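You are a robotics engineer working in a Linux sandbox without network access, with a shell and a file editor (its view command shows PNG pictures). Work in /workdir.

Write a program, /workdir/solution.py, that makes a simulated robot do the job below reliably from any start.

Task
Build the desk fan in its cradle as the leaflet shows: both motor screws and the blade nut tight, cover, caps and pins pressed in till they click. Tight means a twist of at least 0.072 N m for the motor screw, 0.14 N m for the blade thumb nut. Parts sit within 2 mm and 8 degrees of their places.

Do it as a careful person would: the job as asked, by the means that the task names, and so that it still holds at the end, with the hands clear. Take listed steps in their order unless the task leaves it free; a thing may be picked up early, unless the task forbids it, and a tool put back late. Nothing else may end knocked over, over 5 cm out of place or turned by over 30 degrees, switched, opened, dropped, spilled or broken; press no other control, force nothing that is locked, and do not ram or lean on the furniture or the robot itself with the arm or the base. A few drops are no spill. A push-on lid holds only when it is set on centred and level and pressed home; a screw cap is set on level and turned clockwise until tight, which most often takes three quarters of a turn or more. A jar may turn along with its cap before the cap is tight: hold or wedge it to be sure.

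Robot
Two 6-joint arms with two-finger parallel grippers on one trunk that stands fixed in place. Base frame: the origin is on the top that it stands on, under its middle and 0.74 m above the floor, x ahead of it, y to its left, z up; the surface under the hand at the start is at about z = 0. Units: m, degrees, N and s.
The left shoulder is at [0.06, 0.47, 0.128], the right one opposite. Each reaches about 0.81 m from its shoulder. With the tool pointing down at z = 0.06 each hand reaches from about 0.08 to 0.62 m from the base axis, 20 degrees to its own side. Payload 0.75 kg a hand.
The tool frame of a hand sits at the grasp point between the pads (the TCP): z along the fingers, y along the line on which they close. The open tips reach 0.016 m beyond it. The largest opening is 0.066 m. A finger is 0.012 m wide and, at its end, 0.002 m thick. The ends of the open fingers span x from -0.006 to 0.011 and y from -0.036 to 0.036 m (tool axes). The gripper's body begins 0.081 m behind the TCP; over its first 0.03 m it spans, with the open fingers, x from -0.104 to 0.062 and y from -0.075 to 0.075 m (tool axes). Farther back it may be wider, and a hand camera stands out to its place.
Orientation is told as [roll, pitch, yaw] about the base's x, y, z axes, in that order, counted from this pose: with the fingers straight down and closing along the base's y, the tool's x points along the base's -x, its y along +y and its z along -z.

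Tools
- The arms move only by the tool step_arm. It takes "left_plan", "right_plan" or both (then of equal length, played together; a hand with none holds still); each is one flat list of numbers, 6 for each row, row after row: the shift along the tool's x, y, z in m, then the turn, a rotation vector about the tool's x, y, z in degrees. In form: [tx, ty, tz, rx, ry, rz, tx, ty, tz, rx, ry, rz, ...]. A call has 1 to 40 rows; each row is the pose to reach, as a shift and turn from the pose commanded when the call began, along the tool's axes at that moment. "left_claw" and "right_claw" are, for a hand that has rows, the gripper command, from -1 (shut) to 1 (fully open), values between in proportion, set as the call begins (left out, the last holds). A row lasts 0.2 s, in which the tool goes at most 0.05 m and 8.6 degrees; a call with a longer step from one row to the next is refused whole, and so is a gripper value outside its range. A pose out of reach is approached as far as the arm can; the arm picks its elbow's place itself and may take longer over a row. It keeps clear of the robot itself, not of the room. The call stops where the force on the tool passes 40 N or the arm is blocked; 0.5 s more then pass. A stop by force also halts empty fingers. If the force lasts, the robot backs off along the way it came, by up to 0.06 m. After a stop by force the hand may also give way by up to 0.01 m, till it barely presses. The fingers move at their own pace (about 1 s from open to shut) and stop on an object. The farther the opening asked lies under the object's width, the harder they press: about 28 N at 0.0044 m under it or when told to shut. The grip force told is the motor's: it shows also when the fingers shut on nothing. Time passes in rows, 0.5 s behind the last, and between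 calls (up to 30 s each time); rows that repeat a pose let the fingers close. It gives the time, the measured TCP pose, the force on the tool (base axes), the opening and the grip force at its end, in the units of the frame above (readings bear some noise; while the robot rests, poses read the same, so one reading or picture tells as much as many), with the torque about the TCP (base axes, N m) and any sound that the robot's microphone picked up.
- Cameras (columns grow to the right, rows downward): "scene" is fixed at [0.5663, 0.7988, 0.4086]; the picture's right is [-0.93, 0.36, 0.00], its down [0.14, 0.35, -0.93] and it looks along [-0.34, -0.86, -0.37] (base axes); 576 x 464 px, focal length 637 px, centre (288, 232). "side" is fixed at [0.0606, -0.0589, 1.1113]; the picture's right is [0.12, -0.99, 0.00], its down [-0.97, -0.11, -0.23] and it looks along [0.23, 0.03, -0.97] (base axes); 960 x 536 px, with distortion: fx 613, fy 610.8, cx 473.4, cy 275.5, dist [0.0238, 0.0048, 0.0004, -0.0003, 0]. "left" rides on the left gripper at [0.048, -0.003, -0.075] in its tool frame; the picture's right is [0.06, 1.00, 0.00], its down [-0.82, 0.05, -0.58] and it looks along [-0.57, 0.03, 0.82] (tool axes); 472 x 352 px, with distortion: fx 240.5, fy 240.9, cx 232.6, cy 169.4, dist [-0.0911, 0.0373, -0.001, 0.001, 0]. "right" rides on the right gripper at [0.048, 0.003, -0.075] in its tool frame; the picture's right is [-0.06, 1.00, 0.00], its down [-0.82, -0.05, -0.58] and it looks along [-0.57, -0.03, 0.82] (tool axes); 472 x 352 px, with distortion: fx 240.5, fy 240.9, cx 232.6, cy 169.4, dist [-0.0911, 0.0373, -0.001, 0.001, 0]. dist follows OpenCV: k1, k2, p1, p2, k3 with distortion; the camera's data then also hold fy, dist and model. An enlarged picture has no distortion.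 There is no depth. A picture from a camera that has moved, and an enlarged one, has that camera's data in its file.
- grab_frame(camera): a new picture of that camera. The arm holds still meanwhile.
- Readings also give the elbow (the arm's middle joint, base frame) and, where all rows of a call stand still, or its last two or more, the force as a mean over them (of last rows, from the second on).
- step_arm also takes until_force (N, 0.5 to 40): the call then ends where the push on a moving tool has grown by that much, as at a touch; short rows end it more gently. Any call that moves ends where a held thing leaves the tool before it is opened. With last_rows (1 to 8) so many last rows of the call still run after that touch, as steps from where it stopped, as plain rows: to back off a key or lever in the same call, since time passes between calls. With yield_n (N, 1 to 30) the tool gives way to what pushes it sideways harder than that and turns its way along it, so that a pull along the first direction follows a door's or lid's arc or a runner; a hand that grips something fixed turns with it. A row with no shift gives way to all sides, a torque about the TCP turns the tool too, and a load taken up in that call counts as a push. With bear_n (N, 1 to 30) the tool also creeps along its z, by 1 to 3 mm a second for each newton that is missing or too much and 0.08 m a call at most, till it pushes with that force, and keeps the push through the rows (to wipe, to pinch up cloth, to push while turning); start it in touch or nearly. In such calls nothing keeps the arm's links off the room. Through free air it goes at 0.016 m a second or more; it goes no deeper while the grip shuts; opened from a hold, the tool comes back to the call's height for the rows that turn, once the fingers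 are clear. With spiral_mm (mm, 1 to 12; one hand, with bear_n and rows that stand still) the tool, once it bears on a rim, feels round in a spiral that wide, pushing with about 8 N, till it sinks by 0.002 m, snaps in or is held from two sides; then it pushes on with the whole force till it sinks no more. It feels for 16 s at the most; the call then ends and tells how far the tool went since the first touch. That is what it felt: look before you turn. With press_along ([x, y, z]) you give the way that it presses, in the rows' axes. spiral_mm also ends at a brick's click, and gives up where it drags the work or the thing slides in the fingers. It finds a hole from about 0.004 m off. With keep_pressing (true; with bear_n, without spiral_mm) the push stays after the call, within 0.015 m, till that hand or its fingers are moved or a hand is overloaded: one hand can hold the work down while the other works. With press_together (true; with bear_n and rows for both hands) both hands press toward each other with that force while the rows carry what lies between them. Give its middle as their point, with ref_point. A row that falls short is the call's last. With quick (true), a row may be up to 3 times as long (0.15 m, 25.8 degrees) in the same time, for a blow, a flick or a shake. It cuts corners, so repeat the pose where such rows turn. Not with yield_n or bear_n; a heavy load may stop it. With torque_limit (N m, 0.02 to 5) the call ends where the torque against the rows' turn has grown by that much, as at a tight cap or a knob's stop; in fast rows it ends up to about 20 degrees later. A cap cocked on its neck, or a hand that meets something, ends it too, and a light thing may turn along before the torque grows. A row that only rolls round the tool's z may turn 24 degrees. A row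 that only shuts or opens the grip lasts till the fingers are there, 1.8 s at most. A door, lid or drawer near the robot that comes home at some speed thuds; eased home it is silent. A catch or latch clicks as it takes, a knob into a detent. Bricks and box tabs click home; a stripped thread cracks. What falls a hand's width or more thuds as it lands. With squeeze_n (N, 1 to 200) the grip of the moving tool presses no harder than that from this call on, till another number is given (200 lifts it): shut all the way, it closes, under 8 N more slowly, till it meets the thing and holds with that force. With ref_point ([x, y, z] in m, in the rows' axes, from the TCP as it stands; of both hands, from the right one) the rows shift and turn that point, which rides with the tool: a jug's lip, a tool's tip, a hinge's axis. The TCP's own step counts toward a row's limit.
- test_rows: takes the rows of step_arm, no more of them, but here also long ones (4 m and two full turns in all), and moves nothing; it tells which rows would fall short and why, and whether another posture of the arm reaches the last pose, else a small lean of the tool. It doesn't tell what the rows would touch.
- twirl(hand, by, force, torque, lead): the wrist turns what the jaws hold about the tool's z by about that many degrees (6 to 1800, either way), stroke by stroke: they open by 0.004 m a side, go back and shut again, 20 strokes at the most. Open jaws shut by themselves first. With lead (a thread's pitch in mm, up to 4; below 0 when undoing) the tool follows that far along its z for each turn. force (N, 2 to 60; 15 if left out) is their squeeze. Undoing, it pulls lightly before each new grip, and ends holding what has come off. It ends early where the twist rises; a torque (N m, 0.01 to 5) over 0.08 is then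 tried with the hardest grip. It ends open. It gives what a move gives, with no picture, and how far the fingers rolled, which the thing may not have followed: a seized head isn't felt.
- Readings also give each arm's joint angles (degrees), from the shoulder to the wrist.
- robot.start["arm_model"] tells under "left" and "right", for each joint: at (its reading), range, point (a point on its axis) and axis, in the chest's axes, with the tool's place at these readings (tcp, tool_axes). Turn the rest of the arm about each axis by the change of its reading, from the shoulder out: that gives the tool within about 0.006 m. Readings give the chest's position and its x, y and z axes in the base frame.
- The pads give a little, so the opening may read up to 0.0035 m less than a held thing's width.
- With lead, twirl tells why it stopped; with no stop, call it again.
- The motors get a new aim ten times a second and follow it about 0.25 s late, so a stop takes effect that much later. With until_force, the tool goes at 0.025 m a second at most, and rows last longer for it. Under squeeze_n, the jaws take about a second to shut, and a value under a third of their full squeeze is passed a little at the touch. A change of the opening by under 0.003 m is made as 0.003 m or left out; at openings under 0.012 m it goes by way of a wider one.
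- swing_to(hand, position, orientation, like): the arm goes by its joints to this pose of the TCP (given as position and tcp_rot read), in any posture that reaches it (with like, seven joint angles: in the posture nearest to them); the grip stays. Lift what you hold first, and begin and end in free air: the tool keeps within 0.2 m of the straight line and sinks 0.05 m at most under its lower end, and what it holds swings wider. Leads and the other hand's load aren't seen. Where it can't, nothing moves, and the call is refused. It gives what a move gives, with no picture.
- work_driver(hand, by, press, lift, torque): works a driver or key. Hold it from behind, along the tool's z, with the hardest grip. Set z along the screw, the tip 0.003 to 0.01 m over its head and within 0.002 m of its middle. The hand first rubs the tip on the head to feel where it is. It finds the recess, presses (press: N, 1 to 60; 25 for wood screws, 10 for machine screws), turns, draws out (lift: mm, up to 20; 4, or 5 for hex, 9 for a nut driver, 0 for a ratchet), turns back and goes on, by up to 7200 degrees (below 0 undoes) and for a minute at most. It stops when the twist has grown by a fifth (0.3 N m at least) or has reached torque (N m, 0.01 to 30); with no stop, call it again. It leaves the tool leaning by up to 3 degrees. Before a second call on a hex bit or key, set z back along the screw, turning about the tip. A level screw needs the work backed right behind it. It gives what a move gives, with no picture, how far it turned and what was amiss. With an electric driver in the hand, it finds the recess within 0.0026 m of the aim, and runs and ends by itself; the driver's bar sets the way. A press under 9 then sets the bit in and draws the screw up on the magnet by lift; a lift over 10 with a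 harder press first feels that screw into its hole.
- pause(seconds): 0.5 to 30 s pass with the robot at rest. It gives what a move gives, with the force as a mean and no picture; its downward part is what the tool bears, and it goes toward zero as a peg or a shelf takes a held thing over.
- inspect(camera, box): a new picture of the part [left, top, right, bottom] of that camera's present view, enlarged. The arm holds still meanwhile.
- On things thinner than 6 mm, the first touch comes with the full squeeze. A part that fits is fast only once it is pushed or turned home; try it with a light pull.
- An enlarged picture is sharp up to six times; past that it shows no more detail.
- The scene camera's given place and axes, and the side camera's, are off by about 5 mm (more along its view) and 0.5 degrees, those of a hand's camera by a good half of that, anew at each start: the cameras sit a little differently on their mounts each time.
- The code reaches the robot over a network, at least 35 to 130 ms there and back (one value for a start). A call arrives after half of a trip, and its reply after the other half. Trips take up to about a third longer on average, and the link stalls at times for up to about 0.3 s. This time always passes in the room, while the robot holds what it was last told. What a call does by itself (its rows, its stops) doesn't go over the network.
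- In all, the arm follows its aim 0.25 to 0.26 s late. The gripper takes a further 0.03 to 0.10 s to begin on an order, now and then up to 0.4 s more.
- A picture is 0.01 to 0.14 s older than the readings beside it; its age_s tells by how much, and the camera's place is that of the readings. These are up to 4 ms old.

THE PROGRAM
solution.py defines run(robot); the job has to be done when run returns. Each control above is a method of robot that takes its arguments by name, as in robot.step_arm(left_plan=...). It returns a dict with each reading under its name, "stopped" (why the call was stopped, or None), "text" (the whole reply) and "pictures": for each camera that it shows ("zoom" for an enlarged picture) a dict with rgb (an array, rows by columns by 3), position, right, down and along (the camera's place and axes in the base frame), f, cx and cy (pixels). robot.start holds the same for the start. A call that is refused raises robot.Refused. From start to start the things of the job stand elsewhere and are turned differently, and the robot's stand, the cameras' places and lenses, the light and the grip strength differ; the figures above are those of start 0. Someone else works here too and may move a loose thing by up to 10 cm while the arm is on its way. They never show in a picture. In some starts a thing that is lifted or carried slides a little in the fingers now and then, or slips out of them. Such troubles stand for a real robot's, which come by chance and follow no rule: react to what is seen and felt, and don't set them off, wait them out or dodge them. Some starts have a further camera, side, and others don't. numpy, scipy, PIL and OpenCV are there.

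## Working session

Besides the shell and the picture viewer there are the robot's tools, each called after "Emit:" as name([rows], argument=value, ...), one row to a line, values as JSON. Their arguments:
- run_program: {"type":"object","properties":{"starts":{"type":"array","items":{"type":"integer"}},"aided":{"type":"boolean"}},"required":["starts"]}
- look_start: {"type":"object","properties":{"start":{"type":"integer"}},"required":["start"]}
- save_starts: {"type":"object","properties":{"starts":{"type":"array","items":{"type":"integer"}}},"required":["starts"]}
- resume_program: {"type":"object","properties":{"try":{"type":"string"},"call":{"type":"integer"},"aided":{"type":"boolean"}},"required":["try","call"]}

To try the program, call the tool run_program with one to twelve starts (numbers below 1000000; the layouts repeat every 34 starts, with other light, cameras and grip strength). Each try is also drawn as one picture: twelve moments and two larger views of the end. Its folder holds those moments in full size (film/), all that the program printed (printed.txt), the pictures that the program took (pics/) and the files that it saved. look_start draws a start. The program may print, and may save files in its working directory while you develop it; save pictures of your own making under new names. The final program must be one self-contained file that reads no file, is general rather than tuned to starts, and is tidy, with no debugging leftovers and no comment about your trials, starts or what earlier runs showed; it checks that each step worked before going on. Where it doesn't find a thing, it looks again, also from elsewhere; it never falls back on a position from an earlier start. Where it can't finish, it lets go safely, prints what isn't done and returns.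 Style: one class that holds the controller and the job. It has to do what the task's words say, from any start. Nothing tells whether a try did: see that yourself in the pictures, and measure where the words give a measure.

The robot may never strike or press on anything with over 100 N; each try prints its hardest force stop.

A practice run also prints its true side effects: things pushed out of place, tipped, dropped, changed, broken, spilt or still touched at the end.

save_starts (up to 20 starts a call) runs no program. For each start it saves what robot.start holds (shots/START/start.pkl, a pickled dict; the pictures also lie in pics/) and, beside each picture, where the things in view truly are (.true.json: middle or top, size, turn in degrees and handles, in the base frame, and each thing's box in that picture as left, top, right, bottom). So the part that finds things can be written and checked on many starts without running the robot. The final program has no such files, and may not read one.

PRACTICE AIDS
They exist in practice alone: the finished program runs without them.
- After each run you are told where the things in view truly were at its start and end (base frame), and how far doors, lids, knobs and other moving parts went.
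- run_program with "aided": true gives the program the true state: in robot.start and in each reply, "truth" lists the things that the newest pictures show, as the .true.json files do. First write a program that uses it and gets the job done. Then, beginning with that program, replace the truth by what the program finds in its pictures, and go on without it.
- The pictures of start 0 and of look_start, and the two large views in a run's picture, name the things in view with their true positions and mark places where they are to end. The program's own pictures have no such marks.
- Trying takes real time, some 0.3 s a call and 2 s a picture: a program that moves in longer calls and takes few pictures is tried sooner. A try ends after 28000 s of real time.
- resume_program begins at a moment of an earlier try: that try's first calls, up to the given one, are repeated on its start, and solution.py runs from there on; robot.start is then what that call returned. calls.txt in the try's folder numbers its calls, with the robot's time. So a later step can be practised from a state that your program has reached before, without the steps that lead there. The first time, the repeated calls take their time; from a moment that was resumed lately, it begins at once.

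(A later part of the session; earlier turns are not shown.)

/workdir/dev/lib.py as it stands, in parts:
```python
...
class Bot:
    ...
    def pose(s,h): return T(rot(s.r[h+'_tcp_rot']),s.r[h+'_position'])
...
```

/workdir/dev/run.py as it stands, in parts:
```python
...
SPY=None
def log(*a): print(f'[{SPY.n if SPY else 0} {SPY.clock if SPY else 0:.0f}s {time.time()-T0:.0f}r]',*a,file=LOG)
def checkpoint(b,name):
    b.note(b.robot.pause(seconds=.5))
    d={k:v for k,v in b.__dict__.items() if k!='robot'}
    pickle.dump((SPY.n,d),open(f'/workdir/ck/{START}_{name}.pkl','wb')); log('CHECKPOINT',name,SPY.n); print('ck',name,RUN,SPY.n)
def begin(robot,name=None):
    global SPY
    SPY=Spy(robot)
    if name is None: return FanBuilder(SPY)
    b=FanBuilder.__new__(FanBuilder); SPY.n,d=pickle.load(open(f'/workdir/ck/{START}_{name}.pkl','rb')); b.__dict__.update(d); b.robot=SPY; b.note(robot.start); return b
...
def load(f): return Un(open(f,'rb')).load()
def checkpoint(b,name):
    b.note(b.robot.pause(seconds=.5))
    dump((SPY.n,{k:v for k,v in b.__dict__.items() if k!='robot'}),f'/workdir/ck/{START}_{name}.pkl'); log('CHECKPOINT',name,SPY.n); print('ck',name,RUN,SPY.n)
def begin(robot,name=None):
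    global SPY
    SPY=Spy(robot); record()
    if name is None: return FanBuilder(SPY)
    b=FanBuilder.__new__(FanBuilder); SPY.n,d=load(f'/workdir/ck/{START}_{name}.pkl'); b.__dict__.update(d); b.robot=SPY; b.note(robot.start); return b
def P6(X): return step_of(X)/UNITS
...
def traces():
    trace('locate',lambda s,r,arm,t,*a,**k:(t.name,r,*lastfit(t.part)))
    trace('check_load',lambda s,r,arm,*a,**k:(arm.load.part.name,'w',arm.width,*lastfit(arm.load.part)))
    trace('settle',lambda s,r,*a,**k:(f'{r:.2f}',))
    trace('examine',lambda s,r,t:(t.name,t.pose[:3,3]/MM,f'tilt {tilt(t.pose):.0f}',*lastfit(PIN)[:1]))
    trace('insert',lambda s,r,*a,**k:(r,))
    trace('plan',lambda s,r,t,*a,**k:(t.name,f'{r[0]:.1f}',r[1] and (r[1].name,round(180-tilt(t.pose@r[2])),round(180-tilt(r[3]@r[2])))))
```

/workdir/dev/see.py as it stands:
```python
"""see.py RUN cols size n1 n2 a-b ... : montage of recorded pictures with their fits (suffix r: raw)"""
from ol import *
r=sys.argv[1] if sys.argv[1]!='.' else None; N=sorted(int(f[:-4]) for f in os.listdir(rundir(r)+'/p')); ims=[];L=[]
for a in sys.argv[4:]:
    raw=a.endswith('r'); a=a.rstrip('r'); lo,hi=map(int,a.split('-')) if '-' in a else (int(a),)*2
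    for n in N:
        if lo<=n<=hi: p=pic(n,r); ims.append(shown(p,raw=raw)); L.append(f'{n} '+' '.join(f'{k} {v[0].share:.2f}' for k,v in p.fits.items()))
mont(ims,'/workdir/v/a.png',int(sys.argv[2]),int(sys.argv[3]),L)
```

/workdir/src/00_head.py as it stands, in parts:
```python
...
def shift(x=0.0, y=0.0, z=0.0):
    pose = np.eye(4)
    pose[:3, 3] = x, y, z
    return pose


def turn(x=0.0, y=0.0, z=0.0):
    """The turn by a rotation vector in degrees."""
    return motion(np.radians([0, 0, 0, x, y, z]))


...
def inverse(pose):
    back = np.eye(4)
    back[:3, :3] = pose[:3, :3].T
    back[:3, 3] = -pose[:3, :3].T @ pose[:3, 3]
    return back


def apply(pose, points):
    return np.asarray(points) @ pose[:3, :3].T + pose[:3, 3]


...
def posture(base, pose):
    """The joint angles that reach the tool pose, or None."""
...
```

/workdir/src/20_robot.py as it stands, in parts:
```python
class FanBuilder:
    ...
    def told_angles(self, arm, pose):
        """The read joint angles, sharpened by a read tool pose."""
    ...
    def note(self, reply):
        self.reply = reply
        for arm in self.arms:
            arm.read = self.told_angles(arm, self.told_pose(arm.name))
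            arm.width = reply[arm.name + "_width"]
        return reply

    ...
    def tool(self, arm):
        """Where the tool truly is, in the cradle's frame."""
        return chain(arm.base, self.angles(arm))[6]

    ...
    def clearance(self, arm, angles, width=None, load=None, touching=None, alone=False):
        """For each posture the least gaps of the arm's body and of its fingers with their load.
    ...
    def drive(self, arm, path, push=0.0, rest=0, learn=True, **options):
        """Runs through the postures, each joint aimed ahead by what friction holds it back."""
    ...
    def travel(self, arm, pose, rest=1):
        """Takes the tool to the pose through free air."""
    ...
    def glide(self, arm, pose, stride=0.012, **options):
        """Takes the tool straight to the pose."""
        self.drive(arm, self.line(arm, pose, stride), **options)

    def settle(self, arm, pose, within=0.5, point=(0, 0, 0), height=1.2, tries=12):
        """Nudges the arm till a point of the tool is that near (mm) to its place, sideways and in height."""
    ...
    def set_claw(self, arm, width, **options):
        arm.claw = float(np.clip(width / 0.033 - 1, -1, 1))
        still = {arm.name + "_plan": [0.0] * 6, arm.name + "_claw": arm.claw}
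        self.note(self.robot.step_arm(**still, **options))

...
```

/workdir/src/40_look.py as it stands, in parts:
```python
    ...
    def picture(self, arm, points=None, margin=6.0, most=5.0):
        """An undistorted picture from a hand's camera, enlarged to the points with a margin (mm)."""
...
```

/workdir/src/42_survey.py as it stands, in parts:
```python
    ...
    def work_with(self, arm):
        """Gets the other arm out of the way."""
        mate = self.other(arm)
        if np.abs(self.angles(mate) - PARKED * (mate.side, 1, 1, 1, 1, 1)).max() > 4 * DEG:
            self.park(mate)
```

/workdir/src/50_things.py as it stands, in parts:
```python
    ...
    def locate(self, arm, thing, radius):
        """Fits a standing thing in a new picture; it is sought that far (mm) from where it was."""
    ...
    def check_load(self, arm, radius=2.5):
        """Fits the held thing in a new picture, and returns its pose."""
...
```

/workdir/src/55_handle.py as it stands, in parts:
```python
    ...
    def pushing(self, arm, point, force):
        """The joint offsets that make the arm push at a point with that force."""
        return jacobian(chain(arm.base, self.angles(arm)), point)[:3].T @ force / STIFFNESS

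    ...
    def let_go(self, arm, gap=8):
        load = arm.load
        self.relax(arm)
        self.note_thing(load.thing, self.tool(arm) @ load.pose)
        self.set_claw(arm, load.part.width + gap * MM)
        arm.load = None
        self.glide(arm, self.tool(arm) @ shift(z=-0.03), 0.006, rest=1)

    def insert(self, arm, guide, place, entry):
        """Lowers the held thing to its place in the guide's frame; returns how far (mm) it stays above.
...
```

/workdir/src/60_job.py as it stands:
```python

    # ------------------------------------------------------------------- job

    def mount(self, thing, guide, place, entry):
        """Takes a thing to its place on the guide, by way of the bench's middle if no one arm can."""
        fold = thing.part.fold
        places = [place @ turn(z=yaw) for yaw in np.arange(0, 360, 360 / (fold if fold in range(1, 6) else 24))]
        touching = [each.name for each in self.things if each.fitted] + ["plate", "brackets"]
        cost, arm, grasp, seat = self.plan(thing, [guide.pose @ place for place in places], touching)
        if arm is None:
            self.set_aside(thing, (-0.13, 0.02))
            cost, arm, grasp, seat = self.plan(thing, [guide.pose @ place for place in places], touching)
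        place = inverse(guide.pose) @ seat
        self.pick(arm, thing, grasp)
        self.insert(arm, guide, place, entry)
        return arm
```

```bash
/workdir/dev/lg
```

```text
[102 229s 58r] plan housing 0 0.0 ('left', 0, 0)
[106 238s 61r] locate housing 0 True share 0.95 n 786 moved [ 2.32  0.26 -0.04 -0.16 -0.23  3.74]
[108 240s 62r] locate housing 0 True share 0.94 n 558 moved [-0.16  0.09 -0.14  0.06  0.14  0.02]
[109 242s 63r] settle 0.45
[110 243s 63r] settle 0.77
[113 246s 65r] check_load housing w 0.0334 share 0.89 n 335 moved [-0.31  0.13 -0.12 -0.07  0.08 -0.05]
[115 250s 67r] check_load housing w 0.0334 share 0.74 n 278 moved [-0.08 -0.   -0.01  0.01 -0.    0.12]
[117 252s 68r] check_load housing w 0.0334 share 0.77 n 289 moved [-0.01 -0.02 -0.02  0.   -0.03 -0.02]
[121 256s 70r] settle 0.42
[122 258s 71r] insert [-0.1   0.42  0.08  0.03 -0.07  0.07]
[126 262s 73r] locate housing 0 True share 0.89 n 524 moved [ 0.01  0.03  0.02  0.06 -0.08 -0.09]
[126 262s 73r] [-0.09  0.53  8.1   0.09 -0.14 -0.02]
[127 263s 73r] CHECKPOINT housing 127
[127 263s 74r] plan motor 1 1.4 ('left', 10, 10)
[130 268s 76r] locate motor 1 True share 0.80 n 230 moved [-0.09 -0.58  0.05 -0.04 -0.19  0.37]
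[132 271s 76r] locate motor 1 True share 0.85 n 238 moved [-0.1  -0.16 -0.33 -0.14  0.04  0.05]
[133 272s 77r] settle 0.41
[135 274s 77r] settle 0.64
[138 277s 79r] check_load motor w 0.027 share 0.81 n 210 moved [ 0.08 -0.08 -0.25  0.09  0.02 -0.05]
[140 283s 82r] check_load motor w 0.027 share 0.81 n 210 moved [-0.12 -0.06 -0.04 -0.15  0.08 -0.1 ]
[141 283s 82r] locate housing 0 True share 0.92 n 459 moved [-0.49 -0.01 -0.04  0.18  0.09 -0.05]
[143 284s 83r] check_load motor w 0.027 share 0.83 n 216 moved [ 0.03  0.03  0.02  0.06 -0.   -0.05]
[144 284s 83r] locate housing 0 True share 0.86 n 341 moved [ 0.07 -0.04 -0.21 -0.04  0.18 -0.31]
[145 286s 84r] settle 0.24
[146 288s 85r] insert [ 0.65  0.13 -0.11  0.05 -0.09 -0.22]
[150 292s 87r] locate housing 0 True share 0.82 n 447 moved [ 0.02  0.28  0.29 -0.05 -0.03  0.17]
[151 292s 87r] locate motor 1 True share 0.96 n 258 moved [-0.41  0.04 -1.83 -0.12 -0.12 -0.01]
[151 292s 87r] [-0.17 28.84  2.9   0.03 -0.06 -0.53]
[152 293s 87r] CHECKPOINT motor 152
```

```bash
cd /workdir && sed -i 's/touching = \[each.name for each in self.things if each.fitted\] + \["plate", "brackets"\]/touching = [self.the(HOUSING).name, "plate", "brackets"]/' src/60_job.py && cat > solution.py <<'E'
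import sys; sys.path.insert(0,'/workdir/dev')
from run import *
@guarded
def run(robot):
    b=begin(robot,'motor'); traces()
    H,M=b.the(HOUSING),b.the(MOTOR)
    S=[t for t in b.things if t.part is SCREW]
    place=shift(-.026,0,.0085)
    arm=b.mount(S[0],M,place,12.9)
    b.check_load(arm); log(P6(inverse(M.pose@place)@b.tool(arm)@arm.load.pose))
    checkpoint(b,'screw_in')
    b.let_go(arm,6)
    b.locate(arm,S[0],3); log(P6(inverse(M.pose@place)@S[0].pose))
    checkpoint(b,'screw_free')
E
```

```text
(no output)
```

Emit:
resume_program(try="015_start5", call=152)

```text
start 5: the program ran to its end; ended at 333 s after 33 calls; force stops 0; side effects: none; picture: runs/016_start5/film.png
truly, at the start (base frame, m): desk fan housing middle [0.185, 0.204, 0.024], turned 61.0 degrees; eared motor middle [0.203, -0.015, 0.023], turned 95.0 degrees; fan rotor middle [0.533, -0.358, 0.005], turned 110.0 degrees; battery pack middle [0.549, 0.274, 0.009], turned 50.0 degrees; speed board middle [0.397, -0.226, 0.014], turned -54.0 degrees; front guard middle [0.136, -0.197, 0.014], turned -141.0 degrees; motor screw middle [0.45, 0.055, 0.03], turned 0.0 degrees; motor screw middle [0.45, 0.015, 0.03], turned 0.0 degrees; push pin middle [0.272, -0.04, 0.013], turned -72.0 degrees; push pin middle [0.318, -0.262, 0.005], turned -94.0 degrees; push pin middle [0.453, -0.278, 0.005], turned 177.0 degrees; push pin middle [0.327, -0.295, 0.005], turned -84.0 degrees; blade thumb nut middle [0.446, 0.133, 0.007], turned 83.0 degrees; battery cover middle [0.208, -0.532, 0.01], turned -120.0 degrees; speed wheel cap middle [0.359, -0.491, 0.007], turned -148.0 degrees; hub cap middle [0.348, -0.405, 0.005], turned -113.0 degrees
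truly, at the end (base frame, m): desk fan housing middle [0.316, -0.044, 0.032], turned 0.0 degrees; eared motor middle [0.316, -0.015, 0.034], turned 1.0 degrees; fan rotor middle [0.533, -0.358, 0.005], turned 110.0 degrees; battery pack middle [0.549, 0.274, 0.009], turned 50.0 degrees; speed board middle [0.397, -0.226, 0.014], turned -54.0 degrees; front guard middle [0.136, -0.197, 0.014], turned -141.0 degrees; motor screw middle [0.29, -0.015, 0.032], turned -28.0 degrees; motor screw middle [0.45, 0.015, 0.03], turned 0.0 degrees; push pin middle [0.137, -0.046, 0.005], turned -89.0 degrees; push pin middle [0.318, -0.262, 0.005], turned -94.0 degrees; push pin middle [0.453, -0.278, 0.005], turned 177.0 degrees; push pin middle [0.327, -0.295, 0.005], turned -84.0 degrees; blade thumb nut middle [0.446, 0.133, 0.007], turned 83.0 degrees; battery cover middle [0.208, -0.532, 0.01], turned -120.0 degrees; speed wheel cap middle [0.359, -0.491, 0.007], turned -148.0 degrees; hub cap middle [0.348, -0.405, 0.005], turned -113.0 degrees
ck screw_in 016_start5 180
ck screw_free 016_start5 185
```

```bash
/workdir/dev/lg; cd /workdir/dev && python3 see.py . 4 420 150-200
```

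```text
[152 293s 27r] plan motor screw 6 8.7 ('left', 10, 10)
[155 302s 29r] locate motor screw 6 True share 0.81 n 132 moved [-0.74 -0.53  0.73  0.07 -0.03 -0.  ]
[157 304s 30r] locate motor screw 6 True share 0.83 n 131 moved [ 0.38  0.22  3.1   0.    0.02 -0.  ]
[160 307s 31r] settle 0.26
[162 309s 32r] settle 0.06
[165 312s 33r] check_load motor screw w 0.0076 share 0.61 n 40 moved [ 1.16  0.36  0.5   1.03 -2.92  0.01]
[167 315s 35r] check_load motor screw w 0.0076 share 0.73 n 53 moved [ 0.36  1.45 -2.07  6.02 -0.56  0.01]
[168 315s 35r] locate motor 1 True share 0.98 n 223 moved [-0.09 -0.08 -0.24 -0.18  0.04 -0.01]
[170 317s 36r] check_load motor screw w 0.0076 share 0.89 n 59 moved [-0.95 -0.48 -0.74 -2.84  2.76  0.  ]
[171 317s 36r] locate motor 1 True share 0.85 n 177 moved [-0.03  0.04  0.12 -0.03 -0.05  0.07]
[177 324s 39r] settle 0.30
[178 326s 40r] insert [ 2.33  0.77  4.32 -0.16 -0.78  0.1 ]
[179 326s 41r] check_load motor screw w 0.0072 share 0.72 n 45 moved [-0.66  0.16  0.01 -0.63 -1.99 -0.  ]
[179 326s 41r] [  1.92  -0.03   4.33  -1.48  -2.5  -29.89]
[180 327s 42r] CHECKPOINT screw_in 180
[184 332s 44r] locate motor screw 6 True share 0.93 n 140 moved [-0.83 -1.24 -0.74  0.11  0.09  0.  ]
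[184 332s 44r] [  0.67  -0.62   3.67  -1.31  -2.52 -29.9 ]
[185 333s 44r] CHECKPOINT screw_free 185
```

View /workdir/v/a.png

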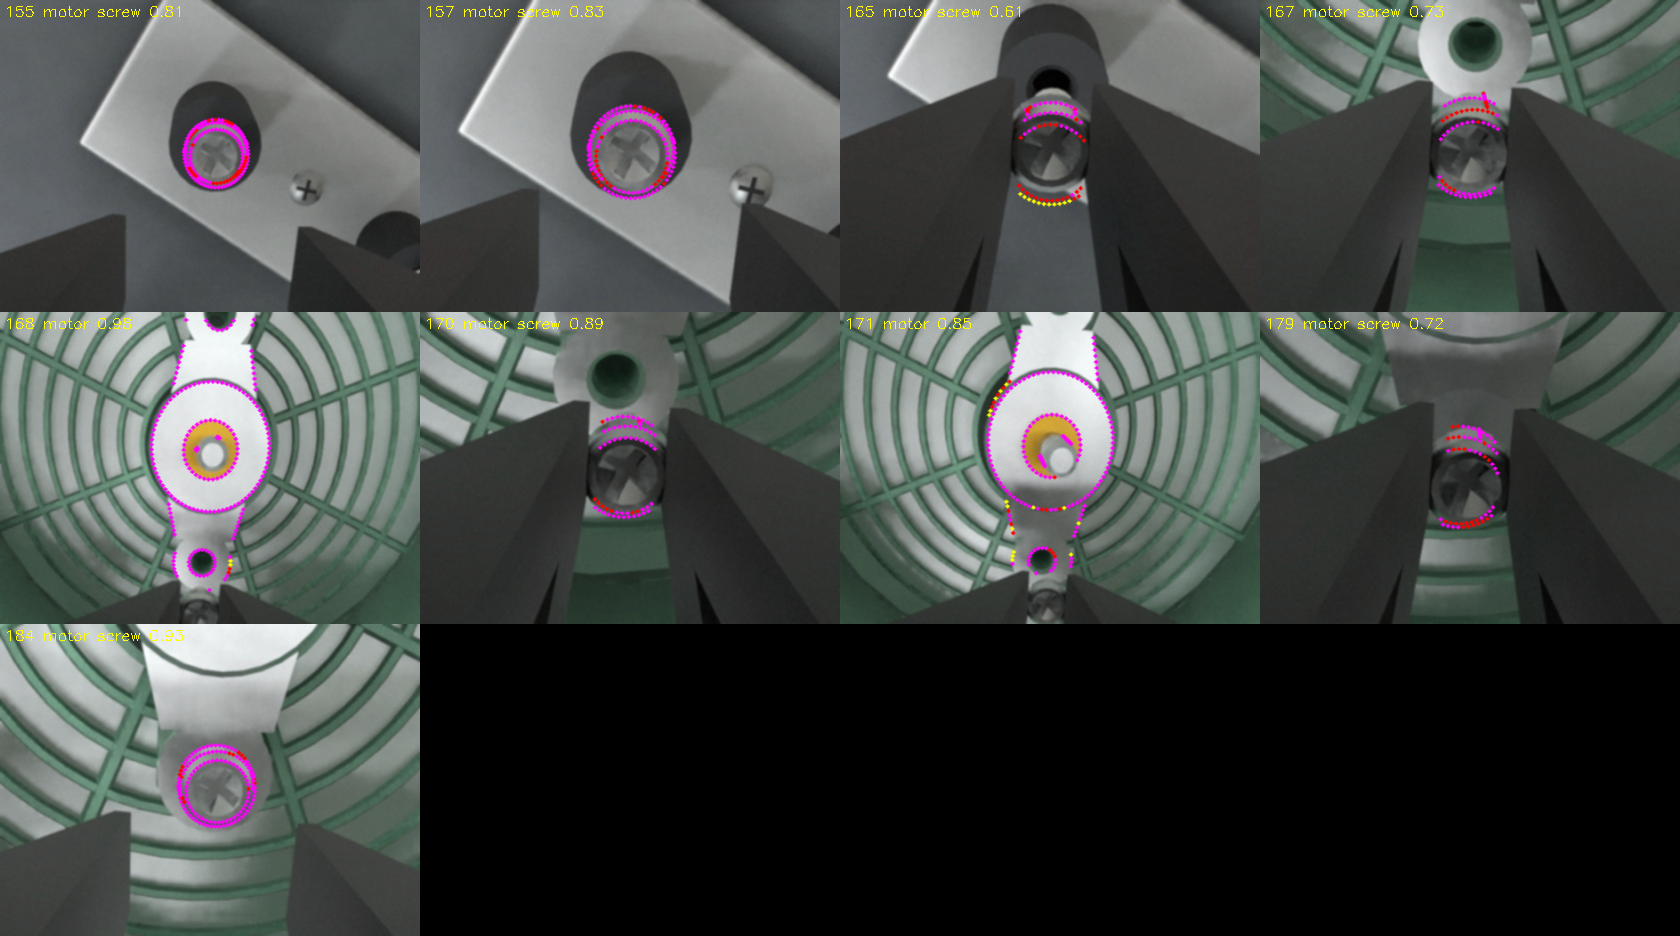

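```bash
cd /workdir && cat > solution.py <<'E'
import sys; sys.path.insert(0,'/workdir/dev')
from run import *
@guarded
def run(robot):
    b=begin(robot,'screw_free'); traces()
    H,M=b.the(HOUSING),b.the(MOTOR)
    S=[t for t in b.things if t.part is SCREW]
    arm=b.right; b.work_with(arm); b.set_claw(arm,.015)
    def at(z,yaw): return H.pose@shift(-.026,.029,.0244+z*MM)@turn(z=yaw)@DOWN@shift(z=-.016)
    for yaw in range(-180,180,30):
        q=posture(arm.base,at(1,yaw)); log(yaw,None if q is None else (np.degrees(q),np.array(b.clearance(arm,q,.015,None,[H.name,S[0].name],True)).ravel()/MM))
    b.travel(arm,at(25,-30),rest=2); b.locate(arm,H,2); b.locate(arm,M,2)
    b.settle(arm,at(10,-30),.5,FINGER_ENDS); b.glide(arm,at(4,-30),.003,rest=2); b.settle(arm,at(4,-30),.4,FINGER_ENDS,.5)
    checkpoint(b,'over_screw')
    pts=[apply(H.pose,(-.026,.029,.028))]
    b.picture(arm,pts,14)
    for k in range(3):
        r=b.note(b.robot.twirl(hand=arm.name,by=360,force=12,torque=.07,lead=.8)); log(r['text'].replace('\n',' | ')[:1500] if k==0 else r['text'][:300]); log(P6(inverse(at(0,-30))@b.tool(arm)))
        b.picture(arm,pts,14)
E
```

```text
(no output)
```

Emit:
resume_program(try="016_start5", call=185)

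```text
start 5: the program ran to its end; ended at 459 s after 36 calls; force stops 0; side effects: df screw is still touched; picture: runs/017_start5/film.png
truly, at the start (base frame, m): desk fan housing middle [0.185, 0.204, 0.024], turned 61.0 degrees; eared motor middle [0.203, -0.015, 0.023], turned 95.0 degrees; fan rotor middle [0.533, -0.358, 0.005], turned 110.0 degrees; battery pack middle [0.549, 0.274, 0.009], turned 50.0 degrees; speed board middle [0.397, -0.226, 0.014], turned -54.0 degrees; front guard middle [0.136, -0.197, 0.014], turned -141.0 degrees; motor screw middle [0.45, 0.055, 0.03], turned 0.0 degrees; motor screw middle [0.45, 0.015, 0.03], turned 0.0 degrees; push pin middle [0.272, -0.04, 0.013], turned -72.0 degrees; push pin middle [0.318, -0.262, 0.005], turned -94.0 degrees; push pin middle [0.453, -0.278, 0.005], turned 177.0 degrees; push pin middle [0.327, -0.295, 0.005], turned -84.0 degrees; blade thumb nut middle [0.446, 0.133, 0.007], turned 83.0 degrees; battery cover middle [0.208, -0.532, 0.01], turned -120.0 degrees; speed wheel cap middle [0.359, -0.491, 0.007], turned -148.0 degrees; hub cap middle [0.348, -0.405, 0.005], turned -113.0 degrees
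truly, at the end (base frame, m): desk fan housing middle [0.317, -0.045, 0.032], turned 0.0 degrees; eared motor middle [0.317, -0.016, 0.034], turned -1.0 degrees; fan rotor middle [0.533, -0.358, 0.005], turned 110.0 degrees; battery pack middle [0.549, 0.274, 0.009], turned 50.0 degrees; speed board middle [0.397, -0.226, 0.014], turned -54.0 degrees; front guard middle [0.136, -0.197, 0.014], turned -141.0 degrees; motor screw middle [0.291, -0.016, 0.033], turned -41.0 degrees; motor screw middle [0.45, 0.015, 0.03], turned 0.0 degrees; push pin middle [0.137, -0.046, 0.005], turned -89.0 degrees; push pin middle [0.318, -0.262, 0.005], turned -94.0 degrees; push pin middle [0.453, -0.278, 0.005], turned 177.0 degrees; push pin middle [0.327, -0.295, 0.005], turned -84.0 degrees; blade thumb nut middle [0.446, 0.133, 0.007], turned 83.0 degrees; battery cover middle [0.208, -0.532, 0.01], turned -120.0 degrees; speed wheel cap middle [0.359, -0.491, 0.007], turned -148.0 degrees; hub cap middle [0.348, -0.405, 0.005], turned -113.0 degrees
ck over_screw 017_start5 214
```

```bash
/workdir/dev/lg; cd /workdir/dev && python3 see.py . 3 420 150-300
```

```text
[187 339s 18r] -180 (array([  60.46,   35.3 ,   71.13,    0.04,   73.  , -117.77]), array([50.45,  1.23]))
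[187 339s 18r] -150 (array([  60.46,   35.3 ,   71.13,    0.04,   73.  , -147.77]), array([50.55, -1.18]))
[187 339s 18r] -120 None
[187 339s 18r] -90 (array([ 60.46,  35.3 ,  71.13,   0.04,  73.  , 152.23]), array([50.7 ,  0.03]))
[187 339s 18r] -60 (array([ 60.46,  35.3 ,  71.13,   0.04,  73.  , 122.23]), array([50.72,  0.63]))
[187 339s 18r] -30 (array([60.46, 35.3 , 71.13,  0.04, 73.  , 92.23]), array([50.69,  0.98]))
[187 339s 18r] 0 (array([60.46, 35.3 , 71.13,  0.04, 73.  , 62.23]), array([50.95,  1.24]))
[187 339s 18r] 30 (array([60.46, 35.3 , 71.13,  0.04, 73.  , 32.23]), array([50.52,  0.93]))
[187 339s 18r] 60 (array([60.46, 35.3 , 71.13,  0.04, 73.  ,  2.23]), array([50.43,  0.58]))
[187 339s 18r] 90 (array([ 60.46,  35.3 ,  71.13,   0.04,  73.  , -27.77]), array([50.37,  0.05]))
[187 339s 18r] 120 (array([ 60.46,  35.3 ,  71.13,   0.04,  73.  , -57.77]), array([50.35, -1.5 ]))
[187 339s 18r] 150 (array([ 60.46,  35.3 ,  71.13,   0.04,  73.  , -87.77]), array([50.38, -1.12]))
[189 342s 20r] locate housing 0 True share 0.85 n 588 moved [-0.03 -0.33  0.03 -0.34 -0.19  0.25]
[190 342s 20r] locate motor 1 True share 0.80 n 68 moved [-1.02  0.47  1.88 -0.03  0.02  0.95]
[202 354s 25r] settle 1.58
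[213 365s 28r] settle 0.36
[214 366s 29r] CHECKPOINT over_screw 214
[216 408s 49r] STOPPED twirl the arm has no room for the strokes
[216 408s 49r] clock: 408.2 | left_position: [0.2476, 0.2568, 0.2169] | left_tcp_rot: [1.2, -8.5, -48.6] | left_contact_force: [0.5, 0.5, -0.2] | left_wrist_torque: [0.01, 0.02, 0.02] | left_width: 0.0156 | left_finger_force: 0.1 | left_joint angles: [49.6, -19.7, 0.0, 112.8, -1.4, 78.4, 1.3] | left_elbow: [0.0309, 0.5039, 0.4312] | right_position: [0.2935, -0.0252, 0.0553] | right_tcp_rot: [-3.8, -1.9, -115.0] | right_contact_force: [2.2, -0.1, 0.5] | right_wrist_torque: [-0.04, -0.22, 0.1] | right_width: 0.0076 | right_finger_force: 24.8 | right_joint angles: [60.8, 35.3, 0.0, 71.0, 3.8, 75.9, 174.8] | right_elbow: [0.168, -0.2759, 0.3391] | chest position: [0.0, 0.0002, 0.1281] | chest axes: [[1.0, 0.0, 0.0], [0.0, 1.0, 0.0], [0.0, 0.0, 1.0]] | fingers rolled: 10.0 | strokes: 3 | stopped: the arm has no room for the strokes
[216 408s 49r] [ 0.46  1.68 -7.54 -0.95  0.15 79.58]
[218 433s 61r] STOPPED twirl the arm has no room for the strokes
[218 433s 61r] clock: 433.0
left_position: [0.2476, 0.2569, 0.217]
left_tcp_rot: [1.2, -8.6, -48.6]
left_contact_force: [-0.6, -0.4, -0.7]
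left_wrist_torque: [-0.02, -0.03, 0.01]
left_width: 0.0156
left_finger_force: 0.0
left_joint angles: [49.6, -19.7, 0.0, 112.8, -1.4, 78.4, 1.3]
left_elbow: [0.0309, 0.5039, 0.4
[218 433s 61r] [-1.14  0.44 -7.19  0.05  0.87 81.03]
[220 459s 73r] STOPPED twirl the arm has no room for the strokes
[220 459s 73r] clock: 458.7
left_position: [0.2476, 0.2569, 0.2171]
left_tcp_rot: [1.2, -8.6, -48.6]
left_contact_force: [0.2, -0.6, -0.2]
left_wrist_torque: [0.0, -0.01, 0.01]
left_width: 0.0156
left_finger_force: 0.1
left_joint angles: [49.6, -19.7, 0.0, 112.8, -1.4, 78.4, 1.3]
left_elbow: [0.0309, 0.5039, 0.431
[220 459s 73r] [-1.48 -0.58 -6.53  0.19  1.48 61.93]
```

View /workdir/v/a.png

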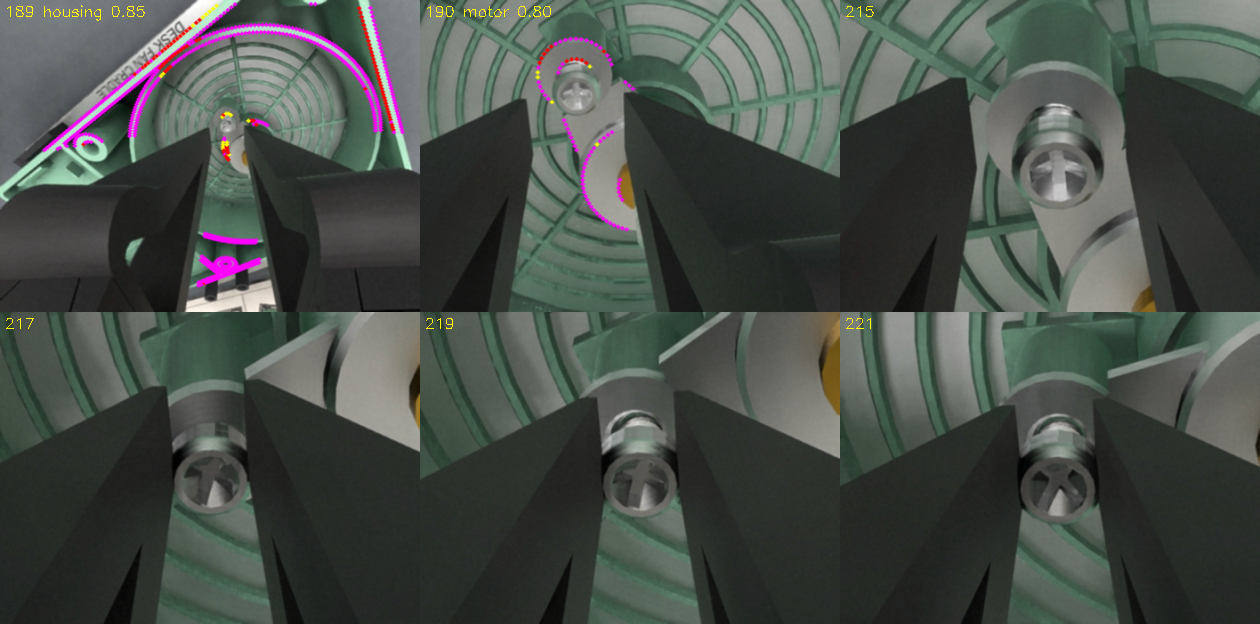

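```bash
cd /workdir && cat > solution.py <<'E'
import sys; sys.path.insert(0,'/workdir/dev')
from run import *
@guarded
def run(robot):
    b=begin(robot,'over_screw'); traces()
    H,M=b.the(HOUSING),b.the(MOTOR)
    arm=b.right
    def at(z,yaw): return H.pose@shift(-.026,.029,.0244+z*MM)@turn(z=yaw)@DOWN@shift(z=-.016)
    pts=[apply(H.pose,(-.026,.029,.028))]
    def tr():
        b.picture(arm,pts,10); return [(t['centre'],t['yaw'],t['tilt']) for t in sys.modules['run'].SPY.truth if 'screw' in t['name'] and t['centre'][0]<.4]
    log(tr()); z=2.5
    for k in range(14):
        b.glide(arm,at(z,45),.036,rest=1); a=P6(inverse(at(0,45))@b.tool(arm))
        b.set_claw(arm,0); w=arm.width
        q=posture(arm.base,at(z,45)); path=[q+(0,0,0,0,0,d*DEG) for d in np.arange(8,91,8.2)]
        try: b.drive(arm,path,push=b.pushing(arm,pts[0],(0,0,-2)),rest=3,learn=False)
        except Trouble as e: log(e)
        log(k,a[:3],'w',w,'end',P6(inverse(at(0,-45))@b.tool(arm))[:3],'lag6 %.2f'%np.degrees(b.told_angles(arm,arm.aim)[5]-arm.read[5]),b.reply['right_wrist_torque'],b.reply['right_finger_force'],tr())
        b.set_claw(arm,.0135); z=max(z-.2,.5)
    checkpoint(b,'turned')
E
```

```text
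(no output)
```

Emit:
resume_program(try="017_start5", call=214, aided=true)

```text
start 5: the program ran to its end; ended at 487 s after 72 calls; force stops 0; side effects: df motor is still touched; picture: runs/018_start5/film.png
truly, at the start (base frame, m): desk fan housing middle [0.185, 0.204, 0.024], turned 61.0 degrees; eared motor middle [0.203, -0.015, 0.023], turned 95.0 degrees; fan rotor middle [0.533, -0.358, 0.005], turned 110.0 degrees; battery pack middle [0.549, 0.274, 0.009], turned 50.0 degrees; speed board middle [0.397, -0.226, 0.014], turned -54.0 degrees; front guard middle [0.136, -0.197, 0.014], turned -141.0 degrees; motor screw middle [0.45, 0.055, 0.03], turned 0.0 degrees; motor screw middle [0.45, 0.015, 0.03], turned 0.0 degrees; push pin middle [0.272, -0.04, 0.013], turned -72.0 degrees; push pin middle [0.318, -0.262, 0.005], turned -94.0 degrees; push pin middle [0.453, -0.278, 0.005], turned 177.0 degrees; push pin middle [0.327, -0.295, 0.005], turned -84.0 degrees; blade thumb nut middle [0.446, 0.133, 0.007], turned 83.0 degrees; battery cover middle [0.208, -0.532, 0.01], turned -120.0 degrees; speed wheel cap middle [0.359, -0.491, 0.007], turned -148.0 degrees; hub cap middle [0.348, -0.405, 0.005], turned -113.0 degrees
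truly, at the end (base frame, m): desk fan housing middle [0.318, -0.045, 0.032], turned 0.0 degrees; eared motor middle [0.318, -0.016, 0.034], turned 2.0 degrees; fan rotor middle [0.533, -0.358, 0.005], turned 110.0 degrees; battery pack middle [0.549, 0.274, 0.009], turned 50.0 degrees; speed board middle [0.397, -0.226, 0.014], turned -54.0 degrees; front guard middle [0.136, -0.197, 0.014], turned -141.0 degrees; motor screw middle [0.291, -0.016, 0.03], turned -174.0 degrees; motor screw middle [0.45, 0.015, 0.03], turned 0.0 degrees; push pin middle [0.137, -0.046, 0.005], turned -89.0 degrees; push pin middle [0.318, -0.262, 0.005], turned -94.0 degrees; push pin middle [0.453, -0.278, 0.005], turned 177.0 degrees; push pin middle [0.327, -0.295, 0.005], turned -84.0 degrees; blade thumb nut middle [0.446, 0.133, 0.007], turned 83.0 degrees; battery cover middle [0.208, -0.532, 0.01], turned -120.0 degrees; speed wheel cap middle [0.359, -0.491, 0.007], turned -148.0 degrees; hub cap middle [0.348, -0.405, 0.005], turned -113.0 degrees
ck turned 018_start5 286
```

```bash
/workdir/dev/lg; cd /workdir/dev && python3 see.py . 5 330 150-300
```

```text
[215 366s 11r] [([0.29, -0.015, 0.032], -28.0, 0)]
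[219 374s 15r] 0 [-0.23 -0.01 -2.44] w 0.008 end [-0.12 -0.03 -2.51] lag6 0.04 [-0.15, 0.27, 0.06] 32.7 [([0.291, -0.017, 0.033], -117.0, 0)]
[224 382s 20r] 1 [-0.81 -0.28 -3.4 ] w 0.008 end [-1.    0.64 -3.19] lag6 0.35 [0.14, -0.17, 0.05] 33.1 [([0.291, -0.016, 0.032], 153.0, 0)]
[229 390s 24r] 2 [-0.46 -1.63 -1.18] w 0.008 end [-0.43  0.36 -1.05] lag6 0.20 [0.25, -0.09, -0.01] 32.3 [([0.291, -0.016, 0.032], 64.0, 0)]
[234 399s 29r] 3 [-0.16 -0.5  -1.15] w 0.008 end [-0.41 -0.04 -1.87] lag6 0.03 [-0.12, 0.0, 0.05] 33.4 [([0.291, -0.016, 0.032], -26.0, 0)]
[239 407s 33r] 4 [-0.41 -0.4  -2.92] w 0.008 end [-0.69  0.53 -2.82] lag6 -0.09 [-0.22, 0.1, 0.06] 32.9 [([0.291, -0.016, 0.031], -116.0, 0)]
[244 416s 38r] 5 [ 0.48  0.15 -0.74] w 0.008 end [ 0.6   0.36 -1.07] lag6 0.40 [-0.06, 0.11, 0.04] 33.1 [([0.291, -0.016, 0.031], 155.0, 0)]
[249 424s 43r] 6 [-0.97  0.07 -1.14] w 0.0076 end [-0.98 -0.14 -1.08] lag6 0.22 [-0.29, 0.09, 0.08] 32.8 [([0.29, -0.016, 0.031], 66.0, 0)]
[254 432s 48r] 7 [ 0.08 -0.07 -1.96] w 0.0076 end [-0.25  0.64 -1.79] lag6 0.07 [-0.28, -0.05, 0.08] 33.5 [([0.291, -0.016, 0.031], -25.0, 0)]
[259 442s 53r] 8 [-0.75 -0.01 -1.32] w 0.0076 end [-0.03  0.44 -1.11] lag6 0.05 [0.05, -0.03, 0.03] 33.2 [([0.29, -0.016, 0.031], -114.0, 0)]
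[264 450s 60r] 9 [ 1.   -2.48 -0.9 ] w 0.0076 end [ 2.21  0.17 -0.77] lag6 0.55 [-0.18, 0.11, 0.09] 32.8 [([0.291, -0.016, 0.03], 155.0, 0)]
[269 459s 67r] 10 [-0.03 -0.04 -0.96] w 0.008 end [ 0.35  0.93 -0.81] lag6 0.35 [0.05, 0.05, 0.06] 32.5 [([0.291, -0.016, 0.03], 65.0, 0)]
[274 467s 74r] 11 [ 0.8   1.68 -0.77] w 0.0076 end [ 0.79  1.34 -0.82] lag6 0.71 [-0.25, 0.06, 0.15] 32.8 [([0.292, -0.015, 0.03], -24.0, 0)]
[279 476s 80r] 12 [ 0.91  1.88 -1.05] w 0.0076 end [ 1.39  1.33 -0.66] lag6 0.48 [-0.2, -0.05, 0.13] 32.7 [([0.292, -0.015, 0.03], -114.0, 0)]
[284 485s 87r] 13 [ 1.18  2.05 -0.87] w 0.008 end [ 1.38  1.32 -0.73] lag6 0.11 [0.12, 0.12, 0.0] 33.3 [([0.292, -0.016, 0.03], -174.0, 0)]
[286 487s 89r] CHECKPOINT turned 286
```

View /workdir/v/a.png

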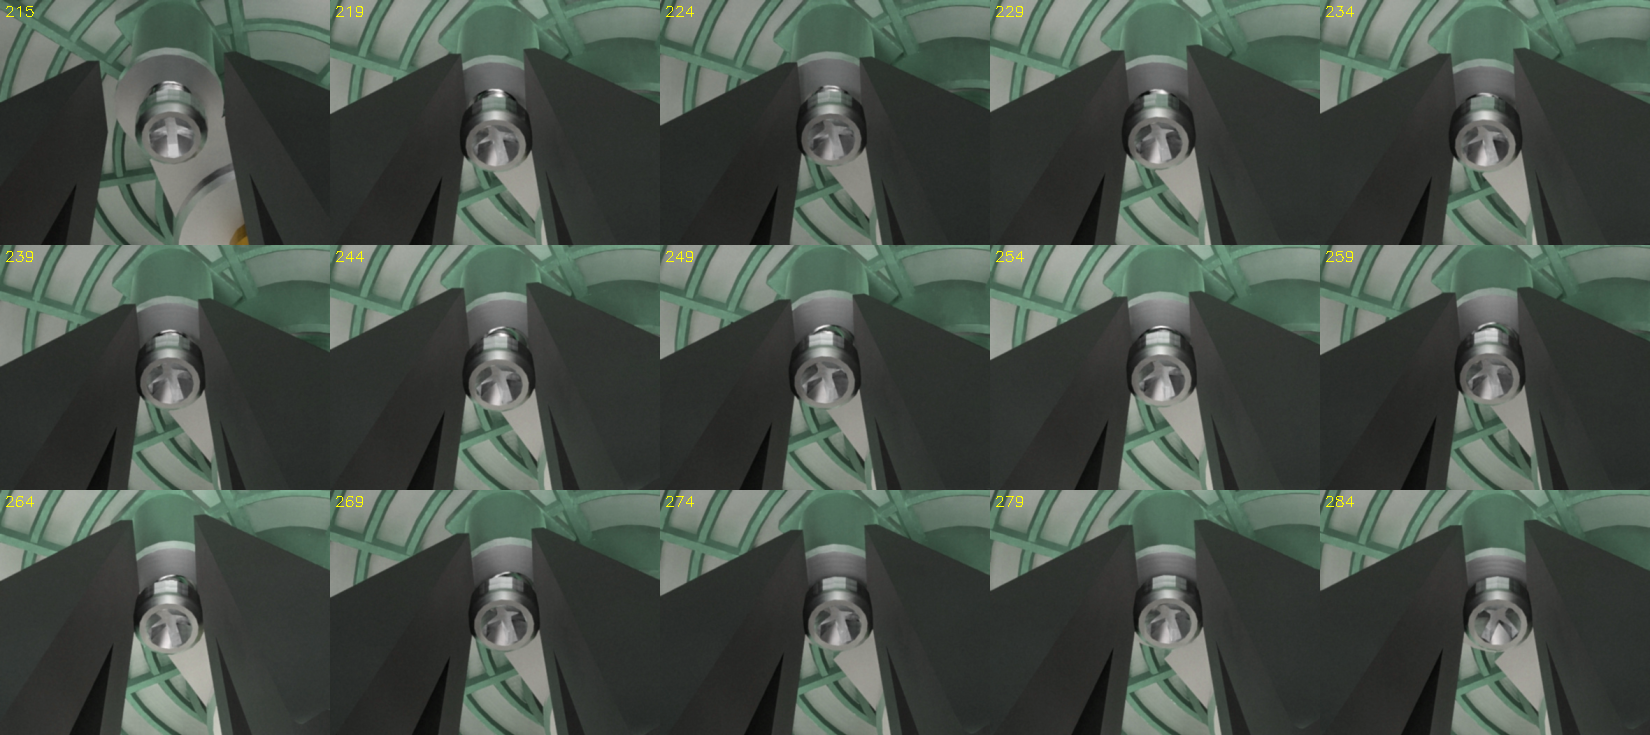

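```bash
cd /workdir
cat > solution.py <<'E'
import sys; sys.path.insert(0,'/workdir/dev')
from run import *
@guarded
def run(robot):
    b=begin(robot,'turned'); traces()
    H,M=b.the(HOUSING),b.the(MOTOR)
    arm=b.right
    def at(z,yaw): return H.pose@shift(-.026,.029,.0244+z*MM)@turn(z=yaw)@DOWN@shift(z=-.016)
    pts=[apply(H.pose,(-.026,.029,.028))]
    def tr():
        b.picture(arm,pts,10); return [(t['centre'],t['yaw'],t['tilt']) for t in sys.modules['run'].SPY.truth if 'screw' in t['name'] and t['centre'][0]<.4]
    log(tr(),[t for t in sys.modules['run'].SPY.truth if 'screw' in t['name']][0]); z=1.2
    b.glide(arm,at(8,-45),.003,rest=1); b.locate(arm,H,2)
    b.glide(arm,at(8,30),.036,rest=1); b.settle(arm,at(8,30),.4,(0,0,.016))
    for k in range(2):
        b.glide(arm,at(z,30),.003 if k==0 else .036,rest=1); b.settle(arm,at(z,30),.5,(0,0,.016),.6,4); log(P6(inverse(at(0,30))@b.tool(arm)),tr())
        b.set_claw(arm,0); w=arm.width
        q=posture(arm.base,at(z,30))
        for d in (1,2,3,5,8,12,20,30,45):
            b.drive(arm,[q+(0,0,0,0,0,d*DEG)],rest=2,learn=False)
            log(k,d,'w',arm.width,'lag6 %.2f'%np.degrees(b.told_angles(arm,arm.aim)[5]-arm.read[5]),b.reply['right_wrist_torque'],tr())
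        b.set_claw(arm,.0135)
E
```

```text
(no output)
```

Emit:
resume_program(try="018_start5", call=286, aided=true)

```text
start 5: the program ran to its end; ended at 535 s after 61 calls; force stops 0; side effects: none; picture: runs/019_start5/film.png
truly, at the start (base frame, m): desk fan housing middle [0.185, 0.204, 0.024], turned 61.0 degrees; eared motor middle [0.203, -0.015, 0.023], turned 95.0 degrees; fan rotor middle [0.533, -0.358, 0.005], turned 110.0 degrees; battery pack middle [0.549, 0.274, 0.009], turned 50.0 degrees; speed board middle [0.397, -0.226, 0.014], turned -54.0 degrees; front guard middle [0.136, -0.197, 0.014], turned -141.0 degrees; motor screw middle [0.45, 0.055, 0.03], turned 0.0 degrees; motor screw middle [0.45, 0.015, 0.03], turned 0.0 degrees; push pin middle [0.272, -0.04, 0.013], turned -72.0 degrees; push pin middle [0.318, -0.262, 0.005], turned -94.0 degrees; push pin middle [0.453, -0.278, 0.005], turned 177.0 degrees; push pin middle [0.327, -0.295, 0.005], turned -84.0 degrees; blade thumb nut middle [0.446, 0.133, 0.007], turned 83.0 degrees; battery cover middle [0.208, -0.532, 0.01], turned -120.0 degrees; speed wheel cap middle [0.359, -0.491, 0.007], turned -148.0 degrees; hub cap middle [0.348, -0.405, 0.005], turned -113.0 degrees
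truly, at the end (base frame, m): desk fan housing middle [0.317, -0.045, 0.032], turned 0.0 degrees; eared motor middle [0.316, -0.017, 0.034], turned -2.0 degrees; fan rotor middle [0.533, -0.358, 0.005], turned 110.0 degrees; battery pack middle [0.549, 0.274, 0.009], turned 50.0 degrees; speed board middle [0.397, -0.226, 0.014], turned -54.0 degrees; front guard middle [0.136, -0.197, 0.014], turned -141.0 degrees; motor screw middle [0.291, -0.016, 0.029], turned 97.0 degrees; motor screw middle [0.45, 0.015, 0.03], turned 0.0 degrees; push pin middle [0.137, -0.046, 0.005], turned -89.0 degrees; push pin middle [0.318, -0.262, 0.005], turned -94.0 degrees; push pin middle [0.453, -0.278, 0.005], turned 177.0 degrees; push pin middle [0.327, -0.295, 0.005], turned -84.0 degrees; blade thumb nut middle [0.446, 0.133, 0.007], turned 83.0 degrees; battery cover middle [0.208, -0.532, 0.01], turned -120.0 degrees; speed wheel cap middle [0.359, -0.491, 0.007], turned -148.0 degrees; hub cap middle [0.348, -0.405, 0.005], turned -113.0 degrees
```

```bash
/workdir/dev/lg; cd /workdir/dev && python3 see.py . 6 270 150-400
```

```text
[287 487s 75r] [([0.291, -0.016, 0.03], -174.0, 0)] {'name': 'motor screw', 'centre': [0.291, -0.016, 0.03], 'size': [0.009, 0.009, 0.017], 'yaw': -174.0, 'tilt': 0, 'foot_top_z': [0.021, 0.038]}
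[289 489s 76r] locate housing 0 True share 0.83 n 512 moved [ 1.24 -0.99 -0.39  0.18 -0.24  0.02]
[297 498s 79r] settle 0.32
[300 502s 81r] settle 0.32
[301 502s 81r] [ 0.29  0.09 -1.26 -0.08  0.03 -0.15] [([0.291, -0.016, 0.03], -174.0, 0)]
[304 504s 83r] 0 1 w 0.008 lag6 0.08 [0.37, -0.02, -0.05] [([0.291, -0.016, 0.03], -175.0, 0)]
[306 505s 84r] 0 2 w 0.008 lag6 0.07 [-0.02, 0.03, 0.04] [([0.292, -0.016, 0.03], -176.0, 0)]
[308 506s 85r] 0 3 w 0.008 lag6 0.04 [-0.13, 0.19, 0.06] [([0.292, -0.017, 0.03], -177.0, 0)]
[310 507s 87r] 0 5 w 0.008 lag6 0.01 [-0.26, 0.1, 0.07] [([0.292, -0.017, 0.03], -179.0, 0)]
[312 509s 88r] 0 8 w 0.008 lag6 0.30 [-0.29, 0.1, 0.04] [([0.292, -0.017, 0.03], 179.0, 0)]
[314 510s 89r] 0 12 w 0.008 lag6 0.17 [-0.31, 0.05, 0.04] [([0.292, -0.016, 0.03], 174.0, 0)]
[316 511s 91r] 0 20 w 0.008 lag6 0.30 [0.2, -0.17, 0.07] [([0.292, -0.017, 0.03], 167.0, 0)]
[318 512s 92r] 0 30 w 0.008 lag6 0.34 [0.08, -0.15, 0.06] [([0.291, -0.017, 0.03], 157.0, 0)]
[320 514s 93r] 0 45 w 0.008 lag6 0.44 [0.36, -0.02, -0.04] [([0.291, -0.017, 0.03], 142.0, 0)]
[326 521s 98r] settle 1.05
[327 521s 99r] [-0.03 -1.02 -1.13  0.09  0.13  0.15] [([0.291, -0.016, 0.03], 142.0, 0)]
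[330 523s 101r] 1 1 w 0.008 lag6 0.37 [-0.25, 0.09, 0.11] [([0.291, -0.016, 0.03], 141.0, 0)]
[332 525s 103r] 1 2 w 0.0076 lag6 0.18 [-0.15, 0.01, 0.08] [([0.291, -0.016, 0.03], 140.0, 0)]
[334 526s 105r] 1 3 w 0.0076 lag6 0.21 [-0.27, 0.05, 0.12] [([0.291, -0.016, 0.03], 139.0, 0)]
[336 527s 107r] 1 5 w 0.0076 lag6 0.06 [0.27, -0.24, 0.06] [([0.291, -0.016, 0.03], 137.0, 0)]
[338 528s 108r] 1 8 w 0.0076 lag6 0.24 [-0.35, 0.05, 0.11] [([0.291, -0.016, 0.03], 134.0, 0)]
[340 530s 110r] 1 12 w 0.0076 lag6 0.43 [0.27, -0.29, 0.05] [([0.291, -0.016, 0.03], 130.0, 0)]
[342 531s 112r] 1 20 w 0.0076 lag6 0.20 [-0.31, 0.1, 0.11] [([0.291, -0.016, 0.03], 122.0, 0)]
[344 532s 114r] 1 30 w 0.008 lag6 0.45 [-0.32, 0.18, 0.09] [([0.291, -0.016, 0.029], 113.0, 0)]
[346 534s 116r] 1 45 w 0.0076 lag6 0.28 [0.07, -0.05, 0.04] [([0.291, -0.016, 0.03], 97.0, 0)]
```

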